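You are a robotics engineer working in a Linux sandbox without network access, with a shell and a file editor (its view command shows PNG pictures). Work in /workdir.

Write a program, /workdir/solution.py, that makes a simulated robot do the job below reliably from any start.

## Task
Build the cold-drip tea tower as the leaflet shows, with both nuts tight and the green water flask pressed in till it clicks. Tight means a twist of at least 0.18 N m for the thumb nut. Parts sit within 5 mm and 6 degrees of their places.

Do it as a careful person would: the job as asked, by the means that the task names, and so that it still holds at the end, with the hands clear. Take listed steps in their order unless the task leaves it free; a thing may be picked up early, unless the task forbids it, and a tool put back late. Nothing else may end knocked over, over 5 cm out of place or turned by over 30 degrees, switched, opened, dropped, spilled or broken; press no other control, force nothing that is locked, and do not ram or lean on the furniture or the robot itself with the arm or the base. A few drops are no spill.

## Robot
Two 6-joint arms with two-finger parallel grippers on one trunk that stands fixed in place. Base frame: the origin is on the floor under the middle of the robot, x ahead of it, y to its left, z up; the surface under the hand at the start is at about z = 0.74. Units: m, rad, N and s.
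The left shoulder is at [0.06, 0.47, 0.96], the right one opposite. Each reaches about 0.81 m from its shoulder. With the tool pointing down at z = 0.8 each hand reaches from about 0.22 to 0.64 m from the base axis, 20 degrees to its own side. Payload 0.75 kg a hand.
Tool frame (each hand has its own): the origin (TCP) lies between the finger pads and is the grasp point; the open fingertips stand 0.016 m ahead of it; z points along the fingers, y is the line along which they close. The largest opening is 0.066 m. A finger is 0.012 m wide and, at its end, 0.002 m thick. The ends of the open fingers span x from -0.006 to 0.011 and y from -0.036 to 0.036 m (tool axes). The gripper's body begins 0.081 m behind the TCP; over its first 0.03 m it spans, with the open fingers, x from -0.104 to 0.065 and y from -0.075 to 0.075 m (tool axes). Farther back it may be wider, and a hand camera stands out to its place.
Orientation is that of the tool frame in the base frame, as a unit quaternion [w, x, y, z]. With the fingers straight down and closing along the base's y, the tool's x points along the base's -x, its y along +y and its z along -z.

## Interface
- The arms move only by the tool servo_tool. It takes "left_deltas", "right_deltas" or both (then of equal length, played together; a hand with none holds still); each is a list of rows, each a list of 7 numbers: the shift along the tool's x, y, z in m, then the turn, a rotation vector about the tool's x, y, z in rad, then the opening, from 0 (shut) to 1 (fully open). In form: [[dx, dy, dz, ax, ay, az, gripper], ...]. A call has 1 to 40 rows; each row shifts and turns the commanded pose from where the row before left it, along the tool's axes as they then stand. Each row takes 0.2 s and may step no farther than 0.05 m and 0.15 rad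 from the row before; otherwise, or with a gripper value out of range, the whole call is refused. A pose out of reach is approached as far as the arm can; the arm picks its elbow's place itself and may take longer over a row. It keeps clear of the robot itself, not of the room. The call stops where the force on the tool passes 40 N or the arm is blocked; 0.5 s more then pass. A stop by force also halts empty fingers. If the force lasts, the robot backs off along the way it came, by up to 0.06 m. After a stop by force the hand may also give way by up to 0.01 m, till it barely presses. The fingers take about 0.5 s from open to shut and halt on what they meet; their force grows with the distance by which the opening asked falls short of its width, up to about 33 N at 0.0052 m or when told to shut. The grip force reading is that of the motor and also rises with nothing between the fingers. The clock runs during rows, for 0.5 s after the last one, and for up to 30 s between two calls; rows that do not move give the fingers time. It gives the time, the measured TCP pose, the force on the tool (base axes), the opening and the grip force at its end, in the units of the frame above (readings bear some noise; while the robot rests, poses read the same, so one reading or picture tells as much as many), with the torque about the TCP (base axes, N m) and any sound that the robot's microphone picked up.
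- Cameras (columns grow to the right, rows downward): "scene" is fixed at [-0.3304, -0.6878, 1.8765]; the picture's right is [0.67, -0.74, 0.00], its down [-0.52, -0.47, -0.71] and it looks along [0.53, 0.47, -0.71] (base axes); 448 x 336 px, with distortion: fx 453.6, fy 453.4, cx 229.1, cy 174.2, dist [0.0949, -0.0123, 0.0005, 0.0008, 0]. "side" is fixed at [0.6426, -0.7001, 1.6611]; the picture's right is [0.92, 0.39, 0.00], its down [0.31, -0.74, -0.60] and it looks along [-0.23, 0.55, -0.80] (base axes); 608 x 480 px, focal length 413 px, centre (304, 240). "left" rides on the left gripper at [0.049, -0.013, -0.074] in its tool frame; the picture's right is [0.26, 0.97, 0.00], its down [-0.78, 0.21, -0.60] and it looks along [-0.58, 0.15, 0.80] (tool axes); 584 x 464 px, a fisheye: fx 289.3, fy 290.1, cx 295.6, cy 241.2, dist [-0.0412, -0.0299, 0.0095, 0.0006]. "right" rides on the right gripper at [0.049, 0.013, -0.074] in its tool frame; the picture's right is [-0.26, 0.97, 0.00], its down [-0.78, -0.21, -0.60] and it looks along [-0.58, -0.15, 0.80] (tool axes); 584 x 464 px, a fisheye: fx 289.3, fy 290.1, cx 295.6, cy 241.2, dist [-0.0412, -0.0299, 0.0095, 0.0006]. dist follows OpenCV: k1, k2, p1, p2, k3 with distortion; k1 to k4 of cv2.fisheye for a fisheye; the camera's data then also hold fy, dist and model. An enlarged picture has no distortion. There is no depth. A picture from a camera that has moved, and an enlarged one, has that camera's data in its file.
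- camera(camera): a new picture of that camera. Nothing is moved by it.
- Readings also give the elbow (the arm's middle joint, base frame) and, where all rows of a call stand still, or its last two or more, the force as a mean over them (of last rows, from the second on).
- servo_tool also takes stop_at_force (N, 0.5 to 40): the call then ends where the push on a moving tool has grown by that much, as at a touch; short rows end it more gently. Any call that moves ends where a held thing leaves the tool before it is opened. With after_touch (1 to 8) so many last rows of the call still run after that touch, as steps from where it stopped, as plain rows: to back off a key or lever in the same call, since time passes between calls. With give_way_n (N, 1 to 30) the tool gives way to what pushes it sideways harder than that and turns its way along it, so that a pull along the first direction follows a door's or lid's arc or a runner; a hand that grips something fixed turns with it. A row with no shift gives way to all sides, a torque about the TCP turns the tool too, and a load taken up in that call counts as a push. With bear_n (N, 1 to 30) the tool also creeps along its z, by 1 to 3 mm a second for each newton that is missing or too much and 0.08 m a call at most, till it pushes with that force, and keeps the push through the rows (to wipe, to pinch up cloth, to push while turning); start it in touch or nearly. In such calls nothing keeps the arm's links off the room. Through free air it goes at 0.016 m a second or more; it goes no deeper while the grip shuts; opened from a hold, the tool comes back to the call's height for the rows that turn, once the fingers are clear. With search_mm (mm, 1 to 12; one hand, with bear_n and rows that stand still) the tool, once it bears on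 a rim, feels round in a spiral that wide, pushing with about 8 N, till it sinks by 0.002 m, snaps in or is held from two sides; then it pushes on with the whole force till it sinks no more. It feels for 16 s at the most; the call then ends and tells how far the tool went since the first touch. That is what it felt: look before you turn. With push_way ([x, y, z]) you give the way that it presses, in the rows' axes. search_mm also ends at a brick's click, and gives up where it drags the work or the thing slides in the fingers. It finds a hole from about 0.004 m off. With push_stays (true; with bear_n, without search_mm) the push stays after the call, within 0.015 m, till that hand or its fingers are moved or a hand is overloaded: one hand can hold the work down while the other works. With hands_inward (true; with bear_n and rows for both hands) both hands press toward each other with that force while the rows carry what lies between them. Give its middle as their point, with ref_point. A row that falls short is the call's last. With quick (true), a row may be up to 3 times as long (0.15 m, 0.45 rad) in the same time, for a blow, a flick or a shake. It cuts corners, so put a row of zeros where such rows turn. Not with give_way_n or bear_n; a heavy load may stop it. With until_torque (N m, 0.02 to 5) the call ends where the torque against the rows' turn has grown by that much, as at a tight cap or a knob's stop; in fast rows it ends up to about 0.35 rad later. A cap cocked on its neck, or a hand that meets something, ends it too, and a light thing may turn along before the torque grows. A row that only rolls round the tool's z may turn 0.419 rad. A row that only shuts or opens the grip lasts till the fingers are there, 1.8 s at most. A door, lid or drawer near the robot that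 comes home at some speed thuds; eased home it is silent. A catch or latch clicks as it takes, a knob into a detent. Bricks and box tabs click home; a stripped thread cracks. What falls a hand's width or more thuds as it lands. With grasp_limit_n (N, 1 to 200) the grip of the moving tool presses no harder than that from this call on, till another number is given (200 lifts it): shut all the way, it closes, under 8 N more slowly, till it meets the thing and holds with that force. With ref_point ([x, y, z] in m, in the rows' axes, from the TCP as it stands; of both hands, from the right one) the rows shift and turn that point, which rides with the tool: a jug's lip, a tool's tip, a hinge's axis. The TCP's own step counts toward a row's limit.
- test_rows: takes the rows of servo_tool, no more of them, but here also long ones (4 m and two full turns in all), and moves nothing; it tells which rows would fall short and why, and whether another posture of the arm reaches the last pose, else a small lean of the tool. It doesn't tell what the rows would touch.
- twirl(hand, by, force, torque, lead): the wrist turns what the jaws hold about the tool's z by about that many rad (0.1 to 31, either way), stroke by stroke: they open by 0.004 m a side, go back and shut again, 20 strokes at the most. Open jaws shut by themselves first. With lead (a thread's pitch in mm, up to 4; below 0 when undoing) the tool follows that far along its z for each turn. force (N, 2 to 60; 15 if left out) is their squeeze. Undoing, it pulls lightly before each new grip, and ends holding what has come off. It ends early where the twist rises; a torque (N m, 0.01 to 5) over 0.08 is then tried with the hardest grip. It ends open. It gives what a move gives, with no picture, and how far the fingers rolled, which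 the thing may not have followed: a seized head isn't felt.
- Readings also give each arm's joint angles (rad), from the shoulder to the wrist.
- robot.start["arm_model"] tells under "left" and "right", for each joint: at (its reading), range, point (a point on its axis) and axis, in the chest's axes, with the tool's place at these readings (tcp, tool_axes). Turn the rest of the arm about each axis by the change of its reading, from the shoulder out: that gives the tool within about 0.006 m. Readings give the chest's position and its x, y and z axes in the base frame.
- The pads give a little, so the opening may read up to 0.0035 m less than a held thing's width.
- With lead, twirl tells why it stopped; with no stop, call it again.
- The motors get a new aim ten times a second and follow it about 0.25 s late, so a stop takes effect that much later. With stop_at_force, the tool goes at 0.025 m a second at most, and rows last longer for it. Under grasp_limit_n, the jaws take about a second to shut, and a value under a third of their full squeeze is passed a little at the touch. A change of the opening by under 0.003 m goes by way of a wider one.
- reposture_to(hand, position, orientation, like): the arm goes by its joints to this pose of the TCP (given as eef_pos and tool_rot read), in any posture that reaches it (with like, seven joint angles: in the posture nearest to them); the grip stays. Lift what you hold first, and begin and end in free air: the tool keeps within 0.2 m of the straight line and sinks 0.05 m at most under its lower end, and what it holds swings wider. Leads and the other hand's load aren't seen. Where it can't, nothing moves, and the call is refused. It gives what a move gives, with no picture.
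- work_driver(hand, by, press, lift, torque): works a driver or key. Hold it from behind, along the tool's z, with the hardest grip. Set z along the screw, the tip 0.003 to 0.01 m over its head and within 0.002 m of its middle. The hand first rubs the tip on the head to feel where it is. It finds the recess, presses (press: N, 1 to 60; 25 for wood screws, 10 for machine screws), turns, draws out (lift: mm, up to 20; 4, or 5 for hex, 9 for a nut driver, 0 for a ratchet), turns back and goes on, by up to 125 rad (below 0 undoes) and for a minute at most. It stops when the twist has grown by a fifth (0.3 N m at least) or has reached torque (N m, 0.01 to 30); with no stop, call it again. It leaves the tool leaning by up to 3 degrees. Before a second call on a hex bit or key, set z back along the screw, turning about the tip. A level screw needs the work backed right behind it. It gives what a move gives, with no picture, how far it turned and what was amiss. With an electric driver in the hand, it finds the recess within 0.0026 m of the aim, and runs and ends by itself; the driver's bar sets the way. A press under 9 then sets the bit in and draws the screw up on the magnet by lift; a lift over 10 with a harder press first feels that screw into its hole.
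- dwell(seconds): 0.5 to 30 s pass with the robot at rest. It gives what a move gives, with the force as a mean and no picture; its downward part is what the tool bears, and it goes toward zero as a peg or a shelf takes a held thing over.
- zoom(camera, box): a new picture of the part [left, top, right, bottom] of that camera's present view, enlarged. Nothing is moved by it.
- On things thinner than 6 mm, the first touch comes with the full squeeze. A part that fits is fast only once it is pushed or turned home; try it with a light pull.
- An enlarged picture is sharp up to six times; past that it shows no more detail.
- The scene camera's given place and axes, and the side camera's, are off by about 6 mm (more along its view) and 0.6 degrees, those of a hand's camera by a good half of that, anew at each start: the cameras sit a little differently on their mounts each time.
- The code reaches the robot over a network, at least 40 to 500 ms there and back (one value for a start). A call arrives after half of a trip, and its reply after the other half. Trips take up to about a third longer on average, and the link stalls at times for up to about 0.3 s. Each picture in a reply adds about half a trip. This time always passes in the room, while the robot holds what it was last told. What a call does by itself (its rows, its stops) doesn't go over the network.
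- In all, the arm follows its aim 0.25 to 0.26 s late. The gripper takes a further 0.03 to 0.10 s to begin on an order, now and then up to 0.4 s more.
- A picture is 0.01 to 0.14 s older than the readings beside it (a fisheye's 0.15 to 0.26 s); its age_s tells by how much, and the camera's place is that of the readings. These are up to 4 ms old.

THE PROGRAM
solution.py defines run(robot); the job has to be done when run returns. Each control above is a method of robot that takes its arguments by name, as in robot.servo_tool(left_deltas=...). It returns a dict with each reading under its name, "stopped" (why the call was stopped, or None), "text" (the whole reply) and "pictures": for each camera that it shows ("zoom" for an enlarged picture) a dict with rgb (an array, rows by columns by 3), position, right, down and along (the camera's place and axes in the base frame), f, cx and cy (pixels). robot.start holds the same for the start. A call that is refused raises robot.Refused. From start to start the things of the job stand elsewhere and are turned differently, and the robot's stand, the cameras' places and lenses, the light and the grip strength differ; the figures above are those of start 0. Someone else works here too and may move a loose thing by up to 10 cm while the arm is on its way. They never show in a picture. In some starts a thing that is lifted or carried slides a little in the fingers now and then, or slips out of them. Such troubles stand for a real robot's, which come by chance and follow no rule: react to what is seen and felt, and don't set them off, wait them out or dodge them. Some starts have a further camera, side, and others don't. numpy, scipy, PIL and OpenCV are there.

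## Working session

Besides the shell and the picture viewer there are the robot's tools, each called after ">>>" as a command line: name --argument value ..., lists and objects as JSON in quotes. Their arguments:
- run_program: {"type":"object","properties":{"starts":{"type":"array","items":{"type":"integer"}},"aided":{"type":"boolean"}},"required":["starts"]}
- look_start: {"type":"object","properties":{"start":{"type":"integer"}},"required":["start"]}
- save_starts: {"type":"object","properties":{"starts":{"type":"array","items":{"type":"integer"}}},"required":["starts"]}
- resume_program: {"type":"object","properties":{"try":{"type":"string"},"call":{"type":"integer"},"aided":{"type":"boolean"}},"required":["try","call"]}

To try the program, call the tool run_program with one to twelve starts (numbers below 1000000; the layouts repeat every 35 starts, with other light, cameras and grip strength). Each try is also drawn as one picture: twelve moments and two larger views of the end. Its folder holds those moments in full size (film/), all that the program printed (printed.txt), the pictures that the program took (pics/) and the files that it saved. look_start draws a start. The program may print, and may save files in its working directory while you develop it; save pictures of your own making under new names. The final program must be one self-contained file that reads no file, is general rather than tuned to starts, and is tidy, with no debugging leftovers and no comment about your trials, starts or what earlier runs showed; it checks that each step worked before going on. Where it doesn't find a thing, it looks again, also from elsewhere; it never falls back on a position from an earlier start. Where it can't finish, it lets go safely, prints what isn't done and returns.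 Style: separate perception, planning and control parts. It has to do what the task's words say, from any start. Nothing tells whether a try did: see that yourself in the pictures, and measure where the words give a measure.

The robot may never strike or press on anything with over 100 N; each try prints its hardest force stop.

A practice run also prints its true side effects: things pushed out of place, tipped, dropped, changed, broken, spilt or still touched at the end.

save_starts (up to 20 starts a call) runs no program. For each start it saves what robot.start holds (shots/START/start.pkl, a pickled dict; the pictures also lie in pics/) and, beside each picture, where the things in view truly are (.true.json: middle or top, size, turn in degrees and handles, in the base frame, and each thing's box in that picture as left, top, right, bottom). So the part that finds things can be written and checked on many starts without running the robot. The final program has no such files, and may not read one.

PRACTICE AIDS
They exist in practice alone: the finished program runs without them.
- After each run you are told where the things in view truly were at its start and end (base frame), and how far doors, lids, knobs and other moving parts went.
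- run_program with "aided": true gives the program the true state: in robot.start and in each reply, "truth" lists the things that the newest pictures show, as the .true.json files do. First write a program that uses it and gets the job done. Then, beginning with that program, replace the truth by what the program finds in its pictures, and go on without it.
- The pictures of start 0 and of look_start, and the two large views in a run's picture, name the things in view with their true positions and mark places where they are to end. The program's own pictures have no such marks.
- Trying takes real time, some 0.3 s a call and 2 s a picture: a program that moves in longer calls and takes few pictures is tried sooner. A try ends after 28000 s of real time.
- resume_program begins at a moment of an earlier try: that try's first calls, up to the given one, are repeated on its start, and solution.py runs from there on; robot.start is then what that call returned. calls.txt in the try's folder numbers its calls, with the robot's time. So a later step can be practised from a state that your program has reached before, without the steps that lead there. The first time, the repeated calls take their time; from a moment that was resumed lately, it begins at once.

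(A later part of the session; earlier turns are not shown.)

```bash
cd /workdir; cp solution.py /tmp/solution_041.py; cp -r src /tmp/src_041; cat src/50_plan.py
```

```text
# ======================================================================================
# Planning: the leaflet's steps and the ways to hold each part
# ======================================================================================

class Setback(Exception):
    """Something did not go as planned; the step has to be tried again."""


class Stuck(Exception):
    """The job can't be finished."""


class NoWay(Setback):
    """An arm can't go the way it was to go; it still stands in free air."""


class Lost(Setback):
    """A part has slipped from the fingers or isn't where it was; it has to be looked for."""

    def __init__(self, thing, how):
        super().__init__(f"the {thing.kind.name} {how}")
        self.thing = thing


class Step(NamedTuple):
    """A part goes onto a `support`: its foot comes `height` mm above the support's foot
    and `aside` mm along the plinth from the middle, after `depth` mm of sliding in
    and, before that, `lead_in` mm of passing over something loosely."""

    kind: Kind
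    support: Kind
    height: float
    depth: float
    aside: float = 0
    lead_in: float = 0


STEPS = (
    Step(POST, PLINTH, 6, 24, POST_OFFSET),
    Step(POST, PLINTH, 6, 24, -POST_OFFSET),
    Step(CARAFE, PLINTH, 25, 5),
    Step(FUNNEL, CARAFE, 77, 8),
    Step(SQUARE_SHELF, POST, 134, 118, lead_in=25),
    Step(CHAMBER, SQUARE_SHELF, -2.5, 14.5),
    Step(SIEVE, CHAMBER, 27, 48),
    Step(TEA_BALL, SIEVE, 56, 3),
    Step(SPREADER, SIEVE, 51.5, 6.5),
    Step(ROUND_SHELF, POST, 252, 25),
    Step(NUT, POST, 271.5, 5.5, POST_OFFSET),
    Step(NUT, POST, 271.5, 5.5, -POST_OFFSET),
    Step(DRIPPER, ROUND_SHELF, -6, 18),
    Step(FLASK, DRIPPER, 27.5, 12.5),
    Step(LID, FLASK, 81, 7))


class Grasp(NamedTuple):
    """The tool's pose in a part's frame, the width held, and how much it is disliked."""

    frame: np.ndarray
    width: float
    cost: float


def grasps(width, spots, tilts, azimuths=(0,), pad=9):
    """Grasps with the point `pad` mm ahead of the TCP at each (x, z, cost) of a part."""
    return [Grasp(pose(np.array([x, 0, z]) * MM, aimed(np.radians(azimuth), np.radians(tilt)))
                  @ pose(np.array([-3, 0, -pad]) * MM), width * MM, cost)
            for x, z, cost in spots for tilt in tilts for azimuth in azimuths]


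ANY_TILT = range(-90, 91, 10)
STEEP_TILT = range(-50, 51, 10)
FAR_TILT = (-53, -50, 44, 47, 50, 53)  # for a grasp by the very fingertips, at the end of the arm's reach
GRASPS = {
    POST: grasps(22, [(0, 112, 0), (0, 85, 0.3), (0, 60, 0.8)], range(-130, 131, 10)),
    CARAFE: grasps(50, [(0, 77, 0)], ANY_TILT),
    FUNNEL: grasps(54, [(0, 14, 0)], ANY_TILT) + grasps(54, [(0, 15, 3)], FAR_TILT, pad=15),
    SQUARE_SHELF: grasps(56, [(-x, 10, 0) for x in (60, 68, 76)], (30, 40, 45, 50, 55), pad=11)
    + grasps(56, [(-x, 10, 1.5 + x / 60) for x in (0, 40)], STEEP_TILT, pad=11),
    CHAMBER: grasps(54, [(0, 58, 0), (0, 69, 3)], ANY_TILT),
    SIEVE: grasps(54, [(0, 56, 0)], ANY_TILT, pad=11),
    TEA_BALL: grasps(27, [(0, 14, 0)], STEEP_TILT, pad=11) + grasps(27, [(0, 15, 3)], FAR_TILT, pad=14),
    SPREADER: grasps(52, [(0, 15, 0)], ANY_TILT, pad=11) + grasps(52, [(0, 13, 3)], FAR_TILT, pad=15),
    ROUND_SHELF: grasps(56, [(-x, 10, x / 60) for x in (0, 20, 40, 60, 76)], STEEP_TILT, pad=11),
    NUT: grasps(27.5, [(0, 11, 0)], ANY_TILT, pad=11) + grasps(27.5, [(0, 11, 3), (0, 14, 4)], FAR_TILT, pad=16),
    DRIPPER: grasps(44, [(0, 31, 0)], ANY_TILT, [a + b for a in (90, 270) for b in range(-45, 46, 15)])
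    + grasps(44, [(0, 36, 3)], (50,), [a + b for a in (90, 270) for b in range(-60, 61, 15)], pad=15),
    FLASK: grasps(60, [(0, 68, 0), (0, 80, 3)], ANY_TILT),
    LID: grasps(16, [(0, 23, 0)], (*STEEP_TILT, 55, 60, 65), pad=11) + grasps(16, [(0, 22, 3)], FAR_TILT, pad=15)}
NUT_TURNS = grasps(27.5, [(2.5, 11, 0), (0, 11, 0.7), (-3, 11, 3)], range(30, 70, 3), pad=11)
WAISTS = {CARAFE: (61, 35), FUNNEL: (54, 11), CHAMBER: (54, 42), SIEVE: (44, 28), SPREADER: (52, 9),
          NUT: (27.5, 8), DRIPPER: (44, 28), FLASK: (60, 55), LID: (60, 10)}  # width and height, mm
HOOKS = grasps(0, [(0, 0, 0)], (-45, -35, 35, 45), range(0, 360, 15), pad=16)

STROKES = ((np.pi * 5 / 6, 0.0), (np.pi * 2 / 3, 0.2), (np.pi / 2, 0.6), (np.pi / 3, 1.6))  # sweep, cost
NO_STROKE = ((0.0, 0.0),)
EASY, DEAD_END = 2.0, 20.0  # costs
HANDOVER = np.array([0.4, 0.0])  # both arms reach here


def opening_for(width):
    return min(width + 20 * MM, FULL_GAP)


@functools.cache
def grasps_all_round(kind):
    """Grasps of a part's waist from every side, for when it has fallen over."""
    width, height = WAISTS[kind]
    fingers = np.array([np.vstack([carry(frame, FINGER.skin(3 * MM)) for frame in finger_frames(gap * MM)])
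                        for gap in (width + 2, width + 14)])
    choices = grasps(width, [(0, height, 0)], range(-180, 180, 5), range(0, 360, 15 if kind.period else 360), pad=12)
    return [grasp for grasp in choices
            if (kind.shape.distance(carry(grasp.frame, fingers)).min(1) > [0, 4 * MM]).all()]


def lookalikes(kind, frame, place):
    """The poses in which a part looks the same as in `frame`; a round one first faces a place."""
    first = 0 if kind.period or frame[2, 2] ** 2 < 0.9 else heading(within(frame, place))
    return np.array([spun(frame, first + angle) for angle in np.arange(0, 2 * np.pi - 0.01, kind.period or np.pi / 12)])


# ======================================================================================
# Planning: room for the arms
# ======================================================================================

def strain(q):
    """How awkward postures are for fine work; infinite where they are unfit for it."""
    room = np.concatenate([np.minimum(q - JOINT_LOW, JOINT_HIGH - q) - JOINT_MARGIN,
                           (q[..., 2:3] - 0.45) / 2, (np.abs(q[..., 4:5]) - 0.22) / 2], -1)
    cost = np.exp(-room / 0.12).sum(-1) + 0.06 * (q[..., [3, 5]] ** 2).sum(-1) + 0.3 * (q[..., 4] < 0)
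    return np.where((room > 0).all(-1), cost, np.inf)


@functools.cache
def skin_of(solid, step):
    return solid.skin(step)


class Clearance:
    """Tells how much room one arm, and what it holds, has to spare among obstacles."""

    PLENTY = 30 * MM

    def __init__(self, chain, gap, obstacles, load=None, floor=TABLE_Z):
        self.chain, self.obstacles, self.floor = chain, list(obstacles), floor
        self.middles = np.array([obstacle.middle for obstacle in self.obstacles])
        self.reaches = np.array([obstacle.solid.reach for obstacle in self.obstacles])
        skins = [carry(piece.frame, skin_of(piece.solid, (7 if k < 4 else 12) * MM))
                 for k, piece in enumerate(hand_pieces(chain.side, gap))]
        self.hand = np.vstack([*skins, skin_of(THROAT, 12 * MM)])
        self.margins = np.interp(self.hand[:, 2], [-0.16, -0.08, 0], np.array([10, 4, 0.5]) * MM)
        if load is not None:
            self.hand = np.vstack([self.hand, carry(load.frame, load.solid.skin)])
            self.margins = np.r_[self.margins, np.zeros(len(load.solid.skin))]
        self.limb = skin_of(ARM_PIECE, 24 * MM)
        self.margins = np.r_[self.margins, np.full(len(self.limb), 12 * MM)]

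    def at(self, q):
        points = np.vstack([carry(self.chain.tool(q), self.hand),
                            carry(self.chain.limbs(q)[0], self.limb)])
        room = min(self.PLENTY, (points[:, 2] - self.floor - self.margins).min())
        near = cdist(self.middles, points) < self.reaches[:, None] + self.PLENTY
        for k in np.flatnonzero(near.any(1)):
            room = min(room, (self.obstacles[k].distance(points[near[k]]) - self.margins[near[k]]).min())
        return room

    def path(self, start, goal, narrow=False):
        """Postures that lead from `start` to `goal` with room to spare; with less if it may be `narrow`."""
        ends = np.array([start, goal])
        allowed = np.array([self.at(start), self.at(goal)]) - 2 * MM

        def travel(a, b):
            return length((b - a) * [0.6, 0.6, 0.45, 0.15, 0.2, 0.1])

        def free(a, b, room):
            count = int(travel(a, b) / room) + 2
            shares = np.linspace(0, 1, count)[np.argsort((np.arange(count) * 0.618 + 0.5) % 1)]
            return all(self.at(q) >= min(room, *(allowed + 0.15 * travel(ends, q)))
                       for q in a + shares[:, None] * (b - a))

        for room, count in ((20 * MM, 60), (12 * MM, 250), (6 * MM, 400))[:2 + narrow]:
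            stops = self._detours(start, goal, count)
            stops = np.vstack([ends] + [q for q in stops if self.at(q) >= room])
            cost, checked = travel(stops[:, None], stops) + 3 * self._skimming(stops) + 0.03, set()
            for _ in range(6 * count):
                total, previous = dijkstra(cost, indices=1, return_predecessors=True)
                if np.isinf(total[0]):
                    break
                route = [0]
                while route[-1] != 1:
                    route.append(previous[route[-1]])
                for a, b in itertools.pairwise(route):
                    if (a, b) not in checked and not free(stops[a], stops[b], room):
                        cost[a, b] = cost[b, a] = 0
                        break
                    checked.add((a, b))
                else:
                    return stops[route[1:]]
        raise NoWay(f"the {self.chain.side} arm has no free path")

    def _skimming(self, stops):
        """For each pair of postures, how far the hand goes low among the loose parts, which may have been moved.

        Bending the wrist the other way counts as a long way.
        """
        tools = [self.chain.tool(q) for q in stops]
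        low = np.interp([carry(tool, self.hand)[:, 2].min() - TABLE_Z for tool in tools], [0.09, 0.12], [1, 0])
        places = np.array([carry(tool, np.outer([0, -HAND_LENGTH], UP))[:, :2].ravel() for tool in tools])
        return (cdist(places, places) + 0.2 * (np.outer(stops[:, 4], stops[:, 4]) < 0)) * (low[:, None] + low) / 2

    def _detours(self, start, goal, count):
        """Postures above and behind both ends, and scattered between them."""
        random, stops = np.random.default_rng(count), []
        for q in (start, goal):
            tool = self.chain.tool(q)
            stops += [self.chain.joints(raised(tool, up) @ pose((0, 0, -back)), q[4] < 0)
                      for up in (0, 0.04, 0.1, 0.2) for back in (0, 0.05, 0.12) if up or back]
        between = start + np.clip(random.uniform(-0.2, 1.2, (count, 1)), 0, 1) * (goal - start)
        scatter = random.normal([0, -0.3, 0.1, 0, 0, 0], 0.3, (count, 6))
        scatter[200:] /= 3
        stops = np.vstack([stops, between + scatter])
        return stops[((stops > JOINT_LOW + 0.08) & (stops < JOINT_HIGH - 0.08)).all(1)
                     & (stops[:, 2] > 0.5) & (np.abs(stops[:, 4]) > 0.25) & (stops[:, 1] > -0.9)]


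# ======================================================================================
# Planning: taking, setting down and watching
# ======================================================================================

class Stance(NamedTuple):
    """How an arm holds a part where it stands.

    It comes and goes by `rise` straight above, and can turn the part clockwise by `sweep`.
    """

    cost: float
    side: str
    grasp: Grasp
    part: np.ndarray
    flipped: bool
    rise: float
    sweep: float

    @property
    def tool(self):
        return self.part @ self.grasp.frame


class Move(NamedTuple):
    """A part is fitted, set down elsewhere or towed, from one stance to the other."""

    cost: float
    how: str
    thing: Thing
    take: Stance
    put: Stance


def cheapest(choices):
    return min(filter(None, choices), key=lambda choice: choice.cost, default=None)


def towed(frame, hook, way, count):
    """The poses of a flat part as its point `hook` is drawn along the table, `way` at a time."""
    frames = [frame]
    for _ in range(count):
        lever = frame[:3, :3] @ hook
        axes = about_z(np.cross(lever, way)[2] / (0.08 ** 2 + lever @ lever)) @ frame[:3, :3]
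        frames.append(frame := pose(carry(frame, hook) + way - axes @ hook, axes))
    return frames


def passes(part, rise, sweep, spacing):
    """Poses that a part passes as it is raised, and as it is turned."""
    return np.array([raised(part, height) for height in np.linspace(0, rise, 2 + int(rise / spacing))]
                    + [spun(part, -angle) for angle in np.arange(sweep, 0, -10 * spacing)])


class Planner:
    def __init__(self, scene, chains):
        self.scene, self.chains = scene, chains
        self.failures = collections.Counter()

    def obstacles(self, *left_out):
        return self.scene.furniture + [thing for thing in self.scene.things if thing not in left_out]

    def shun(self, stance):
        """Makes a way of holding a part that has failed less welcome."""
        self.failures[stance.side, id(stance.grasp)] += 1

    def supposing(self, gone=(), steps=()):
        """A planner for the scene without some things, and with some more steps done."""
        other = copy.copy(self)
        other.scene = scene = copy.copy(self.scene)
        scene.things, scene.built = [thing for thing in scene.things if thing not in gone], dict(scene.built)
        for step in steps:
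            scene.things.append(Thing(step.kind, other.seat(step)))
            scene.built[scene.things[-1]] = scene.things[-1].frame
        return other

    def seat(self, step):
        """The pose in which a step's part belongs, on the parts as they now stand."""
        plinth = self.scene.all_of(PLINTH)[0].frame
        yaw = wrap(heading(plinth[:3, 0]) + np.pi / 2, np.pi) - np.pi / 2
        place = carry(pose(plinth[:3, 3], about_z(yaw)), np.array([step.aside, 0, step.height]) * MM)
        spots = np.array([carry(thing.frame, UP * step.height * MM) for thing in self.scene.built
                          if thing.kind is step.support])
        if step.support is POST and not step.aside:
            place, yaw = spots.mean(0), yaw + wrap(heading(spots[1] - spots[0]) - yaw, np.pi)
        elif step.support is not PLINTH:
            place = spots[length((spots - place)[:, :2]).argmin()]
        return pose(place, about_z(yaw))

    def stances(self, side, grasp, parts, rise, sweeps=NO_STROKE):
        """The stances within an arm's reach for a part in any of these poses, the easiest first."""
        tools = parts @ grasp.frame
        parts, found = parts[(np.abs(tools[:, 2, 1]) < 0.55) & (tools[:, 2, 2] < 0.4)], []
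        dislike = 12 * (parts @ grasp.frame)[:, 2, 1] ** 2 + self.failures[side, id(grasp)]
        for (sweep, extra), flipped in itertools.product(sweeps, (False, True)) if len(parts) else ():
            postures = self.chains[side].joints(passes(parts, rise, sweep, 0.04) @ grasp.frame, flipped)
            found += [Stance(cost + extra, side, grasp, part, flipped, rise, sweep)
                      for cost, part in zip(strain(postures).max(0) + dislike, parts) if cost < np.inf]
        return sorted(found, key=lambda stance: stance.cost)

    def roomy(self, thing, stances):
        """The best of these stances, now with the cost of its crampedness; None if none fits."""
        best = None
        if stances:
            chain = self.chains[stances[0].side]
            clearance = Clearance(chain, opening_for(stances[0].grasp.width), self.obstacles(thing))
        for stance in stances:
            if best and stance.cost > best.cost - 0.3:
                break
            room = np.inf
            for part in passes(stance.part, stance.rise, stance.sweep, 0.03):
                if room > 0:
                    room = min(room, clearance.at(chain.joints(part @ stance.grasp.frame, stance.flipped)))
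            cost = stance.cost + np.exp(-room / (4 * MM))
            if room > 0 and (not best or cost < best.cost):
                best = stance._replace(cost=cost)
        return best

    @staticmethod
    def rise_over(thing, grasp, frame, depth):
        """How far the hand must rise to have its fingertips above a part, or the part out."""
        top = carry(frame, thing.solid.skin)[:, 2].max()
        sunk = max(top - carry(frame @ grasp.frame, PAD)[2], 0)
        if not depth:
            return sunk + 40 * MM
        return max(depth, sunk * (thing.kind is not POST)) + 25 * MM

    def options(self, thing, frame, depth=0.0, sweeps=NO_STROKE, choices=()):
        """For each arm and grasp, the stances in reach for a part that is `depth` deep in at `frame`."""
        parts = {side: lookalikes(thing.kind, frame, chain.shoulder) for side, chain in self.chains.items()}
        return {(side, k): self.stances(side, grasp, parts[side], self.rise_over(thing, grasp, frame, depth), sweeps)
                for side in parts for k, grasp in enumerate(choices or GRASPS[thing.kind])}

    def effort(self, thing):
        """The cost of taking a part where it is, or EASY if it is less than that."""
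        least = np.inf
        for stances in self.options(thing, thing.frame).values():
            if least > EASY and (stance := self.roomy(thing, stances)):
                least = min(least, stance.cost)
        return max(least, EASY)

    def turning(self, nut):
        """The best stance in which to turn a nut that stands on its stud."""
        options = self.options(nut, nut.frame, 5 * MM, STROKES, NUT_TURNS).values()
        stances = [stance for stances in options if (stance := self.roomy(nut, stances))]
        if not stances:
            raise Setback("no arm can turn the nut")
        return min(stances, key=lambda stance: stance.cost + stance.grasp.cost + stance.tool[2, 2])

    def carry_between(self, thing, sources, targets, known):
        """The cheapest pair of stances with one grasp, and its cost."""
        def checked(stances):
            if id(stances) not in known:
                known[id(stances)] = stances, self.roomy(thing, stances)
            return known[id(stances)][1]

        def least(key):
            return sources[key][0].cost + targets[key][0].cost + sources[key][0].grasp.cost

        best, tries = (np.inf, None, None), 0
        for key in sorted((key for key in sources if sources[key] and targets[key]), key=least):
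            if least(key) > best[0] or tries > 8:
                break
            if (put := checked(targets[key])) and (take := checked(sources[key])):
                tries += 1
                if take.cost + put.cost + take.grasp.cost < best[0]:
                    best = take.cost + put.cost + take.grasp.cost, take, put
        return best

    def next_move(self, step):
        """A move that brings one of the step's parts on its way, or takes another out of its way."""
        move, things = self.bring(step), self.scene.loose(step.kind)
        if move and move.cost < DEAD_END:
            return move
        others = [other for other in self.scene.loose(*GRASPS) if other is not things[0]]
        others.sort(key=lambda other: length(other.middle[:2] - HANDOVER) if move else gap_between(things[0], other))
        for count, other in enumerate(others[:5], 1):
            freed = self.supposing(gone=others[:count]).bring(step)
            if freed and freed.cost < (DEAD_END if move else np.inf) and (clearing := self.aside(other)):
                return clearing
        if not move:
            raise Setback(f"no arm can bring the {step.kind.name}")
        return move

    def bring(self, step):
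        things = self.scene.loose(step.kind)
        resort = self.righting if step.kind in WAISTS and things[0].frame[2, 2] < 0.9 else self.tow
        return cheapest(self.transfer(thing, step) for thing in things) or resort(things[0])

    def hemmed_in(self):
        """The loose parts that the growing tower will make hard to reach."""
        loose, steps = self.scene.loose(*GRASPS), STEPS[len(self.scene.built) - 1:]
        now = self.supposing(loose)
        for index, step in enumerate(steps):
            later = self.supposing(loose, steps[:index])
            for thing in self.scene.loose(step.kind):
                if later.effort(thing) > now.effort(thing) + 0.3:
                    yield thing

    def transfer(self, thing, step):
        """The move that fits a part; None if there is none.

        Where no arm can both take and fit it with ease, it is first set down elsewhere.
        """
        seat, depth, known = self.seat(step), (step.depth + step.lead_in) * MM, {}
        at_seat = length((thing.frame - seat)[:2, 3]) < 15 * MM
        sources = self.options(thing, thing.frame, depth * at_seat)
        targets = self.options(thing, seat, depth)
        cost, take, put = self.carry_between(thing, sources, targets, known)
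        best, found = Move(cost - 3.0, "fit", thing, take, put), 0
        for spot in self.free_spots(thing) if cost > 5.0 and self.effort(thing) < np.inf else ():
            between = self.options(thing, spot)
            onward = min(self.carry_between(thing, between, targets, known)[0], DEAD_END + 100 * abs(spot[1, 3]))
            if onward < best.cost:
                cost, take, put = self.carry_between(thing, sources, between, known)
                found += onward + cost < DEAD_END
                best = cheapest([best, Move(onward + cost / 2, "set down", thing, take, put)])
            if found >= 12:
                break
        return best if best.take else None

    def crowding(self, thing, spot):
        """How close a part would be to the others, and to where it is now, if it were set down at a spot."""
        gaps = [gap_between(Thing(thing.kind, spot), other) - 0.08 * (other in self.scene.built)
                for other in self.obstacles()]
        return np.exp(-np.array(gaps) / 0.04).sum() + 0.5 * (abs(spot[1, 3]) < 0.2)

    def roomy_spots(self, thing):
        return sorted(self.free_spots(thing, 0.5), key=lambda spot: self.crowding(thing, spot))

    def aside(self, thing):
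        """A move that sets a part down in a roomy place, in easy reach; None if there is none."""
        sources, known = self.options(thing, thing.frame), {}
        pairs = (self.carry_between(thing, sources, self.options(thing, spot), known)
                 for spot in self.roomy_spots(thing))
        moves = (Move(3 * self.crowding(thing, put.part) + cost, "set down", thing, take, put)
                 for cost, take, put in pairs if take)
        return cheapest(itertools.islice(moves, 12))

    def righting(self, thing):
        """A move that sets a fallen part down as nearly upright as the hand can turn it; None if there is none."""
        options = self.options(thing, thing.frame, choices=grasps_all_round(thing.kind)).values()
        takes = [take for stances in options if (take := self.roomy(thing, stances))]
        places = [spot[:3, 3] for spot in self.roomy_spots(thing)
                  if self.scene.on_mat(Thing(thing.kind, spot), 45 * MM)]

        def laying(take, tilt):
            laid = resting(thing.solid, about_y(tilt) @ about_z(np.pi / 2 - heading(take.grasp.frame[:3, 1])))
            parts = [pose(place, about_z(heading(place - self.chains[take.side].shoulder) + yaw)) @ laid
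                     for place in [place for place in places if place[1] * SIDES[take.side] > 0][:20]
                     for yaw in np.arange(8) * np.pi / 4]
            put = self.roomy(thing, self.stances(take.side, take.grasp, np.reshape(parts, (-1, 4, 4)), 70 * MM)[:8])
            return put and Move(take.cost + put.cost + laid[2, 3] / (4 * MM), "set down", thing, take, put)

        moves = (cheapest(laying(take, tilt) for take in takes for tilt in {lean, -lean}) for lean in thing.kind.leans)
        return cheapest(itertools.islice(filter(None, moves), 2))

    def tow(self, thing):
        """A move that draws a shelf into reach by one of its holes; None if there is none."""
        wrists = np.array([carry(grasp.frame, -UP * HAND_LENGTH) for grasp in GRASPS[thing.kind]])
        shoulders = [chain.shoulder for chain in self.chains.values()]

        def stretch_to(frame):
            return cdist(carry(frame, np.vstack([wrists, wrists * [-1, 1, 1]])), shoulders).min()

        def room_at(frame):
            return min(gap_between(Thing(thing.kind, frame), other) for other in self.obstacles(thing))

        ends, least = [], min(12 * MM, room_at(thing.frame))
        homeward = heading(min(shoulders - thing.middle, key=length))
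        for hole, azimuth in itertools.product(thing.solid.holes, homeward + np.radians(range(-50, 51, 10))):
            hook = np.r_[hole.centre, 8 * MM if hole.half[0] > 10 * MM else 11 * MM]
            for count, frame in enumerate(towed(thing.frame, hook, about_z(azimuth)[:, 0] * 10 * MM, 24)):
                if room_at(frame) < least:
                    break
                if count % 2 and stretch_to(frame) < stretch_to(thing.frame) - 20 * MM:
                    ends.append((40 * max(stretch_to(frame), 0.52) + count / 20 + 3 * MM / hole.half[0],
                                 carry(thing.frame, hook), carry(frame, hook), frame))
        for _, start, end, frame in sorted(ends, key=lambda end: end[0]):
            if take := self.hooking(thing, start, end):
                grasp = take.grasp._replace(frame=inverse(frame) @ pose(end) @ take.grasp.frame)
                return Move(0, "tow", thing, take, take._replace(part=frame, grasp=grasp))
        return None

    def hooking(self, thing, start, end):
        """A stance in which the shut fingers can go from one point to another; None if there is none."""
        track = np.array([pose(point + UP * up) for point in np.linspace(start, end, 6) for up in (0, 40 * MM)])
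        for side, chain in self.chains.items():
            choices = [(strain(postures).max() + self.failures[side, id(hook)], hook, flipped, postures)
                       for hook in HOOKS for flipped in (False, True)
                       for postures in [chain.joints(track @ hook.frame, flipped)]]
            clearance = Clearance(chain, 0, self.obstacles(thing))
            for cost, hook, flipped, postures in sorted(choices, key=lambda choice: choice[0]):
                if cost < np.inf and all(clearance.at(q) > 2.5 * MM for q in postures):
                    return Stance(cost, side, hook, track[0], flipped, 40 * MM, 0.0)
        return None

    def free_spots(self, thing, width=0.3):
        """Poses on the table, clear of everything, where a part may be set down for a while."""
        kind, random = thing.kind, np.random.default_rng(0)
        guesses = random.uniform([0.27, -width, -np.pi], [0.56, width, np.pi], (2500 if kind.period else 400, 3))
        obstacles, count = self.obstacles(thing), 0
        for x, y, yaw in guesses[np.argsort(length(np.abs(guesses[:, :2]) - [0.35, width - 0.3]))]:
            spot = Thing(kind, pose((x, y, TABLE_Z), about_z(yaw)) @ kind.rest)
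            if (count < 150 and self.scene.on_mat(spot)
                    and all(gap_between(spot, other) > 20 * MM for other in obstacles)):
                count += 1
                yield spot.frame

    def viewpoint(self, side, gap, spots, obstacles, azimuths, slope, subjects=()):
        """The cost and the posture of a good view of the spots; no posture if there is none.

        The camera should look along one of the azimuths, and down at about that slope. The arm
        keeps clear of the obstacles, which may also hide the spots, and of the subjects.
        """
        chain, middle, random = self.chains[side], spots.mean(0), np.random.default_rng(1)
        nearest = 0.15 + 0.8 * length(spots - middle).max()
        low, high = [-np.pi, slope - 0.4, nearest, -np.pi, -0.3], [np.pi, slope + 0.5, nearest + 0.2, np.pi, 0.4]
        guesses = random.uniform(low, high, (4000, 5))
        angles = np.c_[guesses[:, 0], np.pi / 2 + guesses[:, 1], guesses[:, 3]]
        looks = Rotation.from_euler("ZYZ", angles)
        cameras = np.tile(pose(), (len(guesses), 1, 1))
        cameras[:, :3, 3] = middle - looks.apply(UP) * guesses[:, 2:3]
        cameras[:, :3, :3] = (looks * Rotation.from_euler("X", -guesses[:, 4:])).as_matrix()
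        postures = chain.joints(cameras @ inverse(chain.eye()))
        cost = strain(postures) + 8 * (guesses[:, 2] - nearest) + 2 * (guesses[:, 1] - slope) ** 2
        cost += 2.5 * (1 - np.cos(guesses[:, :1] - azimuths).max(1))
        clearance, best = Clearance(chain, gap, [*obstacles, *subjects]), (np.inf, None)
        for k in np.argsort(cost)[:250]:
            if cost[k] >= best[0]:
                break
            if clearance.at(postures[k]) >= 25 * MM:
                hidden = unit(within(cameras[k], spots))[:, 2] < 0.75
                for screen in obstacles + arm_pieces(chain, postures[k], gap)[:2]:
                    hidden |= screen.hides(spots, cameras[k, :3, 3], 0)
                if cost[k] + 4 * hidden.mean() < best[0]:
                    best = cost[k] + 4 * hidden.mean(), postures[k]
        return best
```

```bash
cd /workdir; ls -la --time-style=full-iso runs/041_start*/printed.txt | awk '{print $7,$9}'; ls dev; ls runs/041_start27 | head; sed -n 95,168p src/20_parts.py
```

```text
08:48:52.564439664 runs/041_start20/printed.txt
08:50:32.348435182 runs/041_start21/printed.txt
08:47:39.756442933 runs/041_start22/printed.txt
08:54:48.328423687 runs/041_start23/printed.txt
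08:54:07.768425508 runs/041_start24/printed.txt
08:53:30.124427199 runs/041_start25/printed.txt
08:48:39.325855090 runs/041_start26/printed.txt
11:22:55.540024572 runs/041_start27/printed.txt
08:46:43.376445465 runs/041_start28/printed.txt
08:48:48.717373765 runs/041_start29/printed.txt
11:35:29.008538028 runs/041_start30/printed.txt
08:51:46.764431840 runs/041_start31/printed.txt
X_004_start0.npy
X_004_start16.npy
X_004_start6.npy
__pycache__
ba0.py
ba_004_start0.pkl
ba_004_start16.pkl
ba_004_start6.pkl
ball.py
build.sh
dims.py
draw.py
drops.py
ed.py
fallen.py
final.py
fing.py
fit0.py
fit1.py
hist.py
hooks.py
jumps.py
kin0.py
knob.py
lay.py
lib0.py
load5.py
map.py
meas.py
mem.py
near.py
nutcurve.py
nutgap.py
offline.py
old.py
qlook.py
remeasure.py
repo.py
research.py
restock.py
rev.py
set12.pkl
set17.pkl
set18.pkl
shove.py
show.py
sol.py
topple.py
torq.py
towershare.py
tq.py
trk.py
turns.py
util.py
zc.py
calls.txt
film
film.png
pics
printed.txt
solution.py
    return Prism((width, width), heights, bevel, x, bevel)


def board(*holes):
    return Shape(Prism((180, 56), (0, 12), 8.5, bevel=1), holes=holes)


PLINTH = Kind("marble plinth", Shape(
    Prism((190, 110), (0, 30), 12, bevel=2),
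    holes=[bore(64, (25, 30))] + [hole for x in (POST_OFFSET, -POST_OFFSET) for hole in (
        square(16.6, (6, 28.4), x), Countersink((19.8, 19.8), (28.4, 30), x=x))]),
    (-0.04, -0.17, -0.05), np.pi)
POST = Kind("post", Shape(
    square(16, (0, 26), bevel=0.7), square(22, (24, 134), bevel=0.5),
    square(16, (132, 252), bevel=0.5), Lathe((0, 250), (3.9, 250), (3.9, 276.5), (0, 277))),
    WOOD, np.pi / 2, tilt=np.pi / 2)
SQUARE_SHELF = Kind("square-holed shelf", board(
    *[square(17.4, (0, 12), x) for x in (POST_OFFSET, -POST_OFFSET)], bore(37.6, (0, 12))),
    WOOD, np.pi)
ROUND_SHELF = Kind("round-holed shelf", board(
    *[bore(10.2, (0, 12), x) for x in (POST_OFFSET, -POST_OFFSET)], bore(23.3, (0, 12))),
    WOOD, np.pi)
CARAFE = Kind("glass carafe", Shape(Lathe(
    (0, 0), (27.5, 0), (30.5, 2), (30.5, 52), (25, 66), (25, 85), (21.5, 85), (21.5, 66), (27, 52),
    (27, 5), (0, 5))), (-0.04, -0.06, -0.15))
FUNNEL = Kind("china funnel", Shape(Lathe(
    (4, 0), (20, 0), (21, 8), (27, 8), (27, 20), (26, 20), (4, 7))), (0.11, -0.15, 0.25))
CHAMBER = Kind("leaf chamber", Shape(Lathe(
    (0, 0), (17, 0), (17.5, 14.5), (27, 14.5), (27, 75), (23.3, 75), (23.3, 20), (0, 18))),
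    (0.43, -0.63, -0.4))
SIEVE = Kind("sieve", Shape(Lathe(
    (0, 0), (20.7, 0), (22, 2), (22, 48), (27, 48), (27, 57), (26, 58), (18.8, 58), (18.8, 48),
    (20.5, 46), (20.5, 4), (0, 4))), (0.08, -0.12, -0.05))
TEA_BALL = Kind("tea ball", Shape(Ball(13.5)), (0.03, -0.46, -0.25))
SPREADER = Kind("drip spreader", Shape(Lathe(
    (0, 0), (16.5, 0), (17.5, 6.5), (26, 6.5), (26, 17), (23, 17), (20, 11), (0, 8))), (-0.15, 0.2, -0.1))
NUT = Kind("thumb nut", Shape(Lathe(
    (4.2, 0), (13.4, 0), (13.7, 16), (7.1, 24), (0, 26), (0, 16), (4.2, 16))), BRASS)
KNOB = Kind("dripper's knob", Shape(Placed(
    Lathe((0, 20), (2.3, 20), (2.3, 28), (5.7, 28), (5.7, 33.2), (0, 33.2)),
    pose(UP * 26.3 * MM, about_x(np.pi / 2)))), (0, 0, -0.8))
DRIPPER = Kind("brass dripper", Shape(Lathe(
    (0, 0), (9.7, 0), (11, 2), (11, 18), (22, 18), (22, 40), (17.4, 40), (16.2, 39), (16.2, 27.3),
    (0, 27.3)), *KNOB.shape.solids), BRASS, 2 * np.pi)
FLASK = Kind("green water flask", Shape(Lathe(
    (0, 0), (15.5, 0), (15.3, 15), (30, 30), (30, 88), (26.5, 88), (26.5, 30.5), (3, 15), (0, 15))),
    (-0.39, -0.4, -0.25))
LID = Kind("walnut lid", Shape(
    Lathe((0, 0), (23, 0), (25, 8), (0, 8)), Prism((60, 60), (7, 13), 30, bevel=1),
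    Prism((16.6, 16.6), (10, 27), 8.3, bevel=1.2)), WOOD)
DISH = Kind("tiny dish", Shape(Lathe(
    (0, 0), (18, 0), (27.5, 12), (25.5, 12), (17, 3), (0, 3))), (0.05, -0.17, 0.35))
STOCK = {PLINTH: 1, POST: 2, SQUARE_SHELF: 1, ROUND_SHELF: 1, CARAFE: 1, FUNNEL: 1, CHAMBER: 1,
         SIEVE: 1, TEA_BALL: 1, SPREADER: 1, NUT: 2, DRIPPER: 1, FLASK: 1, LID: 1, DISH: 1}


class Thing(Placed):
    """A part, and where it is believed to be."""

    def __init__(self, kind, frame):
        super().__init__(kind.shape, frame)
        self.kind = kind

    def spin_like(self, frame):
        """Turns a round part about its own axis till it is as near to `frame` as may be."""
        if not self.kind.period:
            self.frame = spun(self.frame, heading(frame[:3, 0] @ self.frame[:3, :3]))

    def face(self, way):
        """Turns a post, which is too slim for its turn to show, square to what holds it."""
        if self.kind is POST:
            self.frame = spun(self.frame, wrap(heading(way @ self.frame[:3, :3]), POST.period))
```

```bash
cd /workdir; cat dev/offline.py; sed -n 130,231p src/10_geometry.py
```

```text
"plans all steps on the saved layouts"
from old import *
import lay,time,sys
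def scene_of(i):
    C=chains(pickle.load(open('/workdir/shots/0/start.pkl','rb')));sc=Scene(C.values())
    for t in lay.truth(i):
        k=[k for k in STOCK if k.name in t['name']][0];yaw=np.radians(t['yaw']+(90 if k is POST else 0))
        th=Thing(k,pose([*t['centre'][:2],.74],about_z(yaw))@k.rest@pose([0,.006*(k is DRIPPER),0]));sc.things.append(th)
    p=sc.all_of(PLINTH)[0];sc.built={p:p.frame};x,y=p.frame[:2,3]
    sc.furniture[-1:]=[Placed(box((0,150),(-210,210),(0,300)),pose([max(.69,x+.16),y+.27,.74],about_y(.48)))]
    sc.mat=box((x*1e3-250,750),(max(y*1e3-640,-580),min(y*1e3+640,580)),(0,2000))
    return sc,C
def desc(P,s):
    T=s.tool;q=P.chains[s.side].joints(T,s.flipped)
    return f"{s.cost:.1f} t{np.degrees(np.arccos(-T[2,2]))*(1 if T[2,0]<=0 else -1):.0f}{'F' if s.flipped else ''}"
if __name__=='__main__':
  for i in map(int,sys.argv[1:]):
    sc,C=scene_of(i);P=Planner(sc,C);out=[];t0=time.time()
    if sc.missing(): print('missing',[k.name for k in sc.missing()])
    def show(m): return f'[{m.how[0] if m.how!="fit" else ""} {m.thing.kind.name[-4:] if m.how!="fit" else ""} {m.take.side[0]} {desc(P,m.take)}>{desc(P,m.put)}{(m.put.part[:2,3]*100).astype(int) if m.how!="fit" else ""}]'.replace('[  ','[')
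    for t in list(dict.fromkeys(P.hemmed_in())):
        m=P.aside(t);out.append('EARLY'+(show(m) if m else t.kind.name+'FAIL'))
        if m: t.frame=m.put.part
    for st in STEPS:
        if not sc.loose(st.kind): sc.things+=[Thing(st.kind,pose([.4,-.6,.74]))]
        s=st.kind.name.split()[-1][:4]+':';th=sc.loose(st.kind)[0]
        for k in range(5):
            try: m=P.next_move(st)
            except Setback as e: s+='FAIL';break
            s+=show(m);th=m.thing;th.frame=m.put.part
            if m.how=='fit': break
        else: s+='LOOP'
        th.frame=P.seat(st);sc.built[th]=th.frame
        if k or 'FAIL' in s or m.cost>-.3: out.append(s)
        if st.kind is TEA_BALL: th.frame=raised(th.frame,-.049)
        if st.kind is NUT: th.frame=raised(th.frame,-.0075)
    print(i,f'{time.time()-t0:.0f}s',*out,flush=True)
def aimed(azimuth, tilt, roll=0.0):
    """The tool's axes when it points down and then tilts toward an azimuth."""
    return about_z(azimuth) @ about_y(np.pi - tilt) @ about_z(roll)


class Chain:
    """One arm's kinematics: as its motors tell it, and as it truly is.

    `errors` holds the shift (3) and turn (3) of the shoulder, the zero errors of joints
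    2 to 6 (5) and the shift (3) and turn (3) of the camera on its mount.
    """

    ERROR_SPREAD = np.array([0.01] * 3 + [0.012] * 5 + [0.05] * 3 + [0.004] * 3 + [0.005] * 3)

    def __init__(self, side, shoulder, mount):
        self.side = side
        self.shoulder = np.array(shoulder, float)
        self.mount = mount
        self.errors = np.zeros(len(self.ERROR_SPREAD))

    def links(self, q):
        """A point on each joint's axis, the axes and the tool pose, by the motors."""
        waist = about_z(q[0])
        upper = waist @ about_y(q[1])
        fore = upper @ about_y(q[2])
        roll = fore @ about_z(q[3])
        tool = roll @ about_y(q[4]) @ about_z(q[5])
        elbow = self.shoulder + upper @ UPPER_ARM
        wrist = elbow + fore[:, 2] * FOREARM
        points = np.array([self.shoulder, self.shoulder, elbow, wrist, wrist, wrist])
        axes = np.array([UP, upper[:, 1], fore[:, 1], fore[:, 2], roll[:, 1], tool[:, 2]])
        return points, axes, pose(wrist + tool[:, 2] * HAND_LENGTH, tool)

    def motor_pose(self, q):
        return self.links(q)[2]

    def motor_joints(self, tool, flipped=False):
        """Joint angles (elbow up) for tool poses by the motors; NaN where out of reach."""
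        wrist = tool[..., :3, 3] - HAND_LENGTH * tool[..., :3, 2] - self.shoulder
        span, upper = length(wrist), length(UPPER_ARM)
        span = np.where((0.05 < span) & (span < upper + FOREARM), span, np.nan)
        crook = np.arctan2(UPPER_ARM[0], UPPER_ARM[2])
        waist = heading(wrist)
        lean = (np.arctan2(length(wrist[..., :2]), wrist[..., 2]) - crook
                - np.arccos((upper ** 2 + span ** 2 - FOREARM ** 2) / (2 * upper * span)))
        bend = crook + np.arccos((span ** 2 - upper ** 2 - FOREARM ** 2) / (2 * upper * FOREARM))
        level = (tool[..., 0, :3] + 1j * tool[..., 1, :3]) * np.exp(-1j * waist)[..., None]
        plane = (level.real + 1j * tool[..., 2, :3]) * np.exp(1j * (lean + bend))[..., None]
        s = -1 if flipped else 1
        return np.stack([waist, lean, bend, np.arctan2(s * level.imag[..., 2], s * plane.real[..., 2]),
                         s * np.arccos(np.clip(plane.imag[..., 2], -1, 1)),
                         np.arctan2(s * plane.imag[..., 1], -s * plane.imag[..., 0])], -1)

    def jacobian(self, q, point=(0, 0, 0)):
        """Twist of a point of the tool for each joint's turn."""
        points, axes, tool = self.links(q)
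        return np.vstack([np.cross(axes, carry(tool, point) - points).T, axes.T])

    def base(self):
        rotation = turn(self.errors[3:6])
        return pose(self.shoulder + self.errors[:3] - rotation @ self.shoulder, rotation)

    def zero_errors(self):
        return np.r_[0, self.errors[6:11]]

    def tool(self, q):
        """Where the tool truly is at these readings."""
        return self.base() @ self.motor_pose(q + self.zero_errors())

    def limbs(self, q):
        """The true frames of the forearm and the upper arm, with z along them."""
        points, axes, _ = self.links(q + self.zero_errors())
        ways = unit(points[2:4] - points[1:3])
        return [self.base() @ pose(start, np.c_[np.cross(axes[1], way), axes[1], way])
                for start, way in zip(points[2:0:-1], ways[::-1])]

    def joints(self, tool, flipped=False):
        """The readings at which the tool truly has these poses; NaN where out of reach."""
        return self.motor_joints(inverse(self.base()) @ tool, flipped) - self.zero_errors()

    def eye(self):
        """The camera's true pose in the tool frame."""
        return nudged(self.mount, self.errors[11:])

    def camera(self, q):
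        return self.tool(q) @ self.eye()

    def camera_jacobian(self, q):
        """Twist of the camera for a change of each of the errors."""
        points, axes, tool = self.links(q + self.zero_errors())
        base = self.base()
        tool = base @ tool
        points = carry(base, np.vstack([[self.shoulder] * 3, points[1:]]))
        axes = np.vstack([np.eye(3), axes[1:] @ base[:3, :3].T])
        result = np.zeros((6, len(self.errors)))
        result[:3, :3] = np.eye(3)
        result[:3, 3:11] = np.cross(axes, (tool @ self.eye())[:3, 3] - points).T
        result[3:, 3:11] = axes.T
        result[:3, 11:14] = result[3:, 14:17] = tool[:3, :3]
        return result
```

View /workdir/runs/041_start30/film.png

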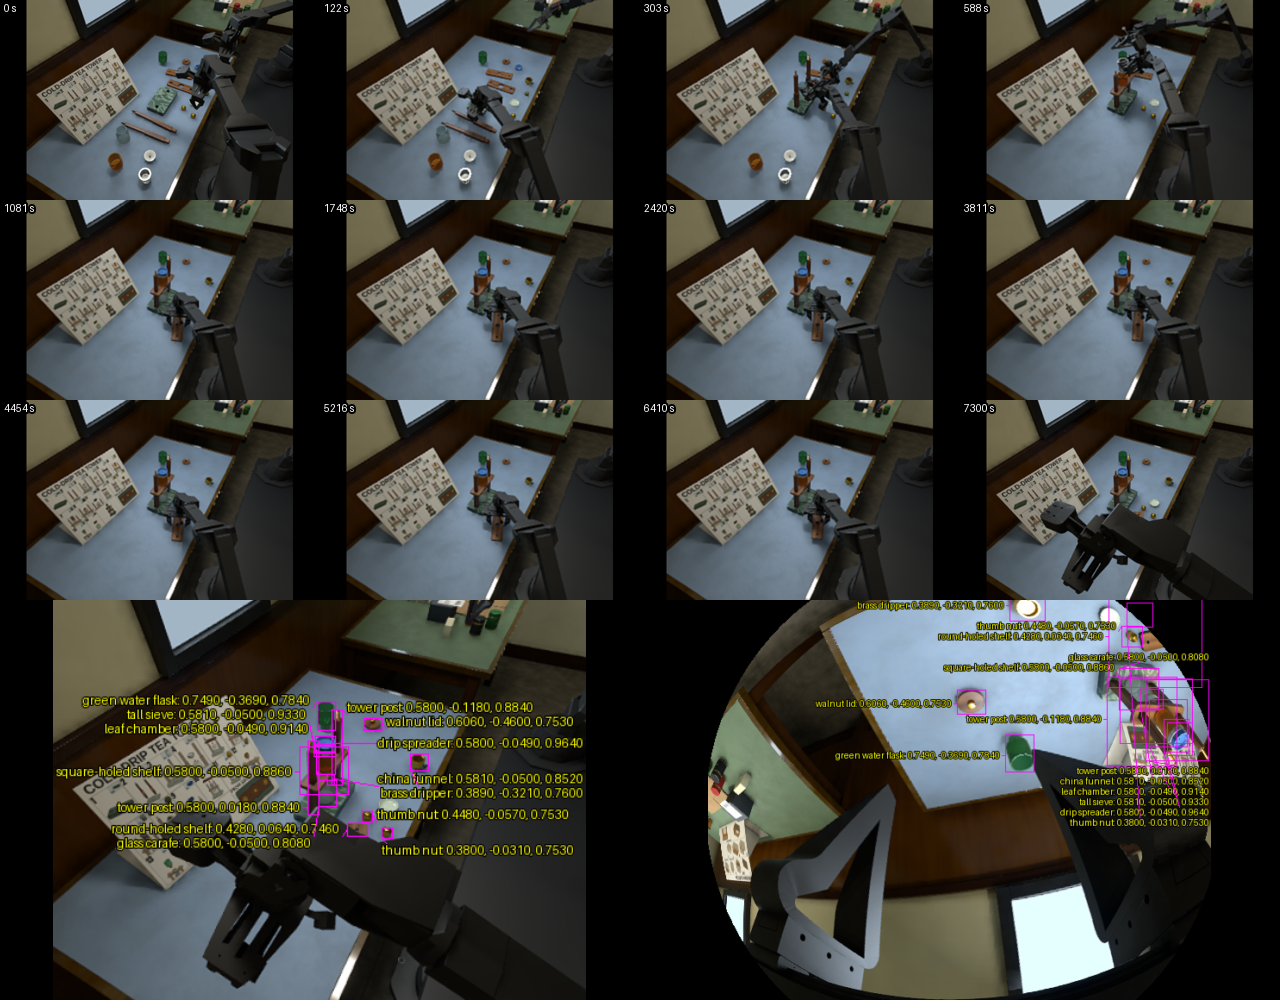

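>>> save_starts --starts '[27,30]'

```text
shots/27: start.pkl, pics/000_scene.true.json, pics/000_right.true.json, pics/000_left.true.json, pics/000_side.true.json
shots/30: start.pkl, pics/000_scene.true.json, pics/000_right.true.json, pics/000_left.true.json, pics/000_side.true.json
```

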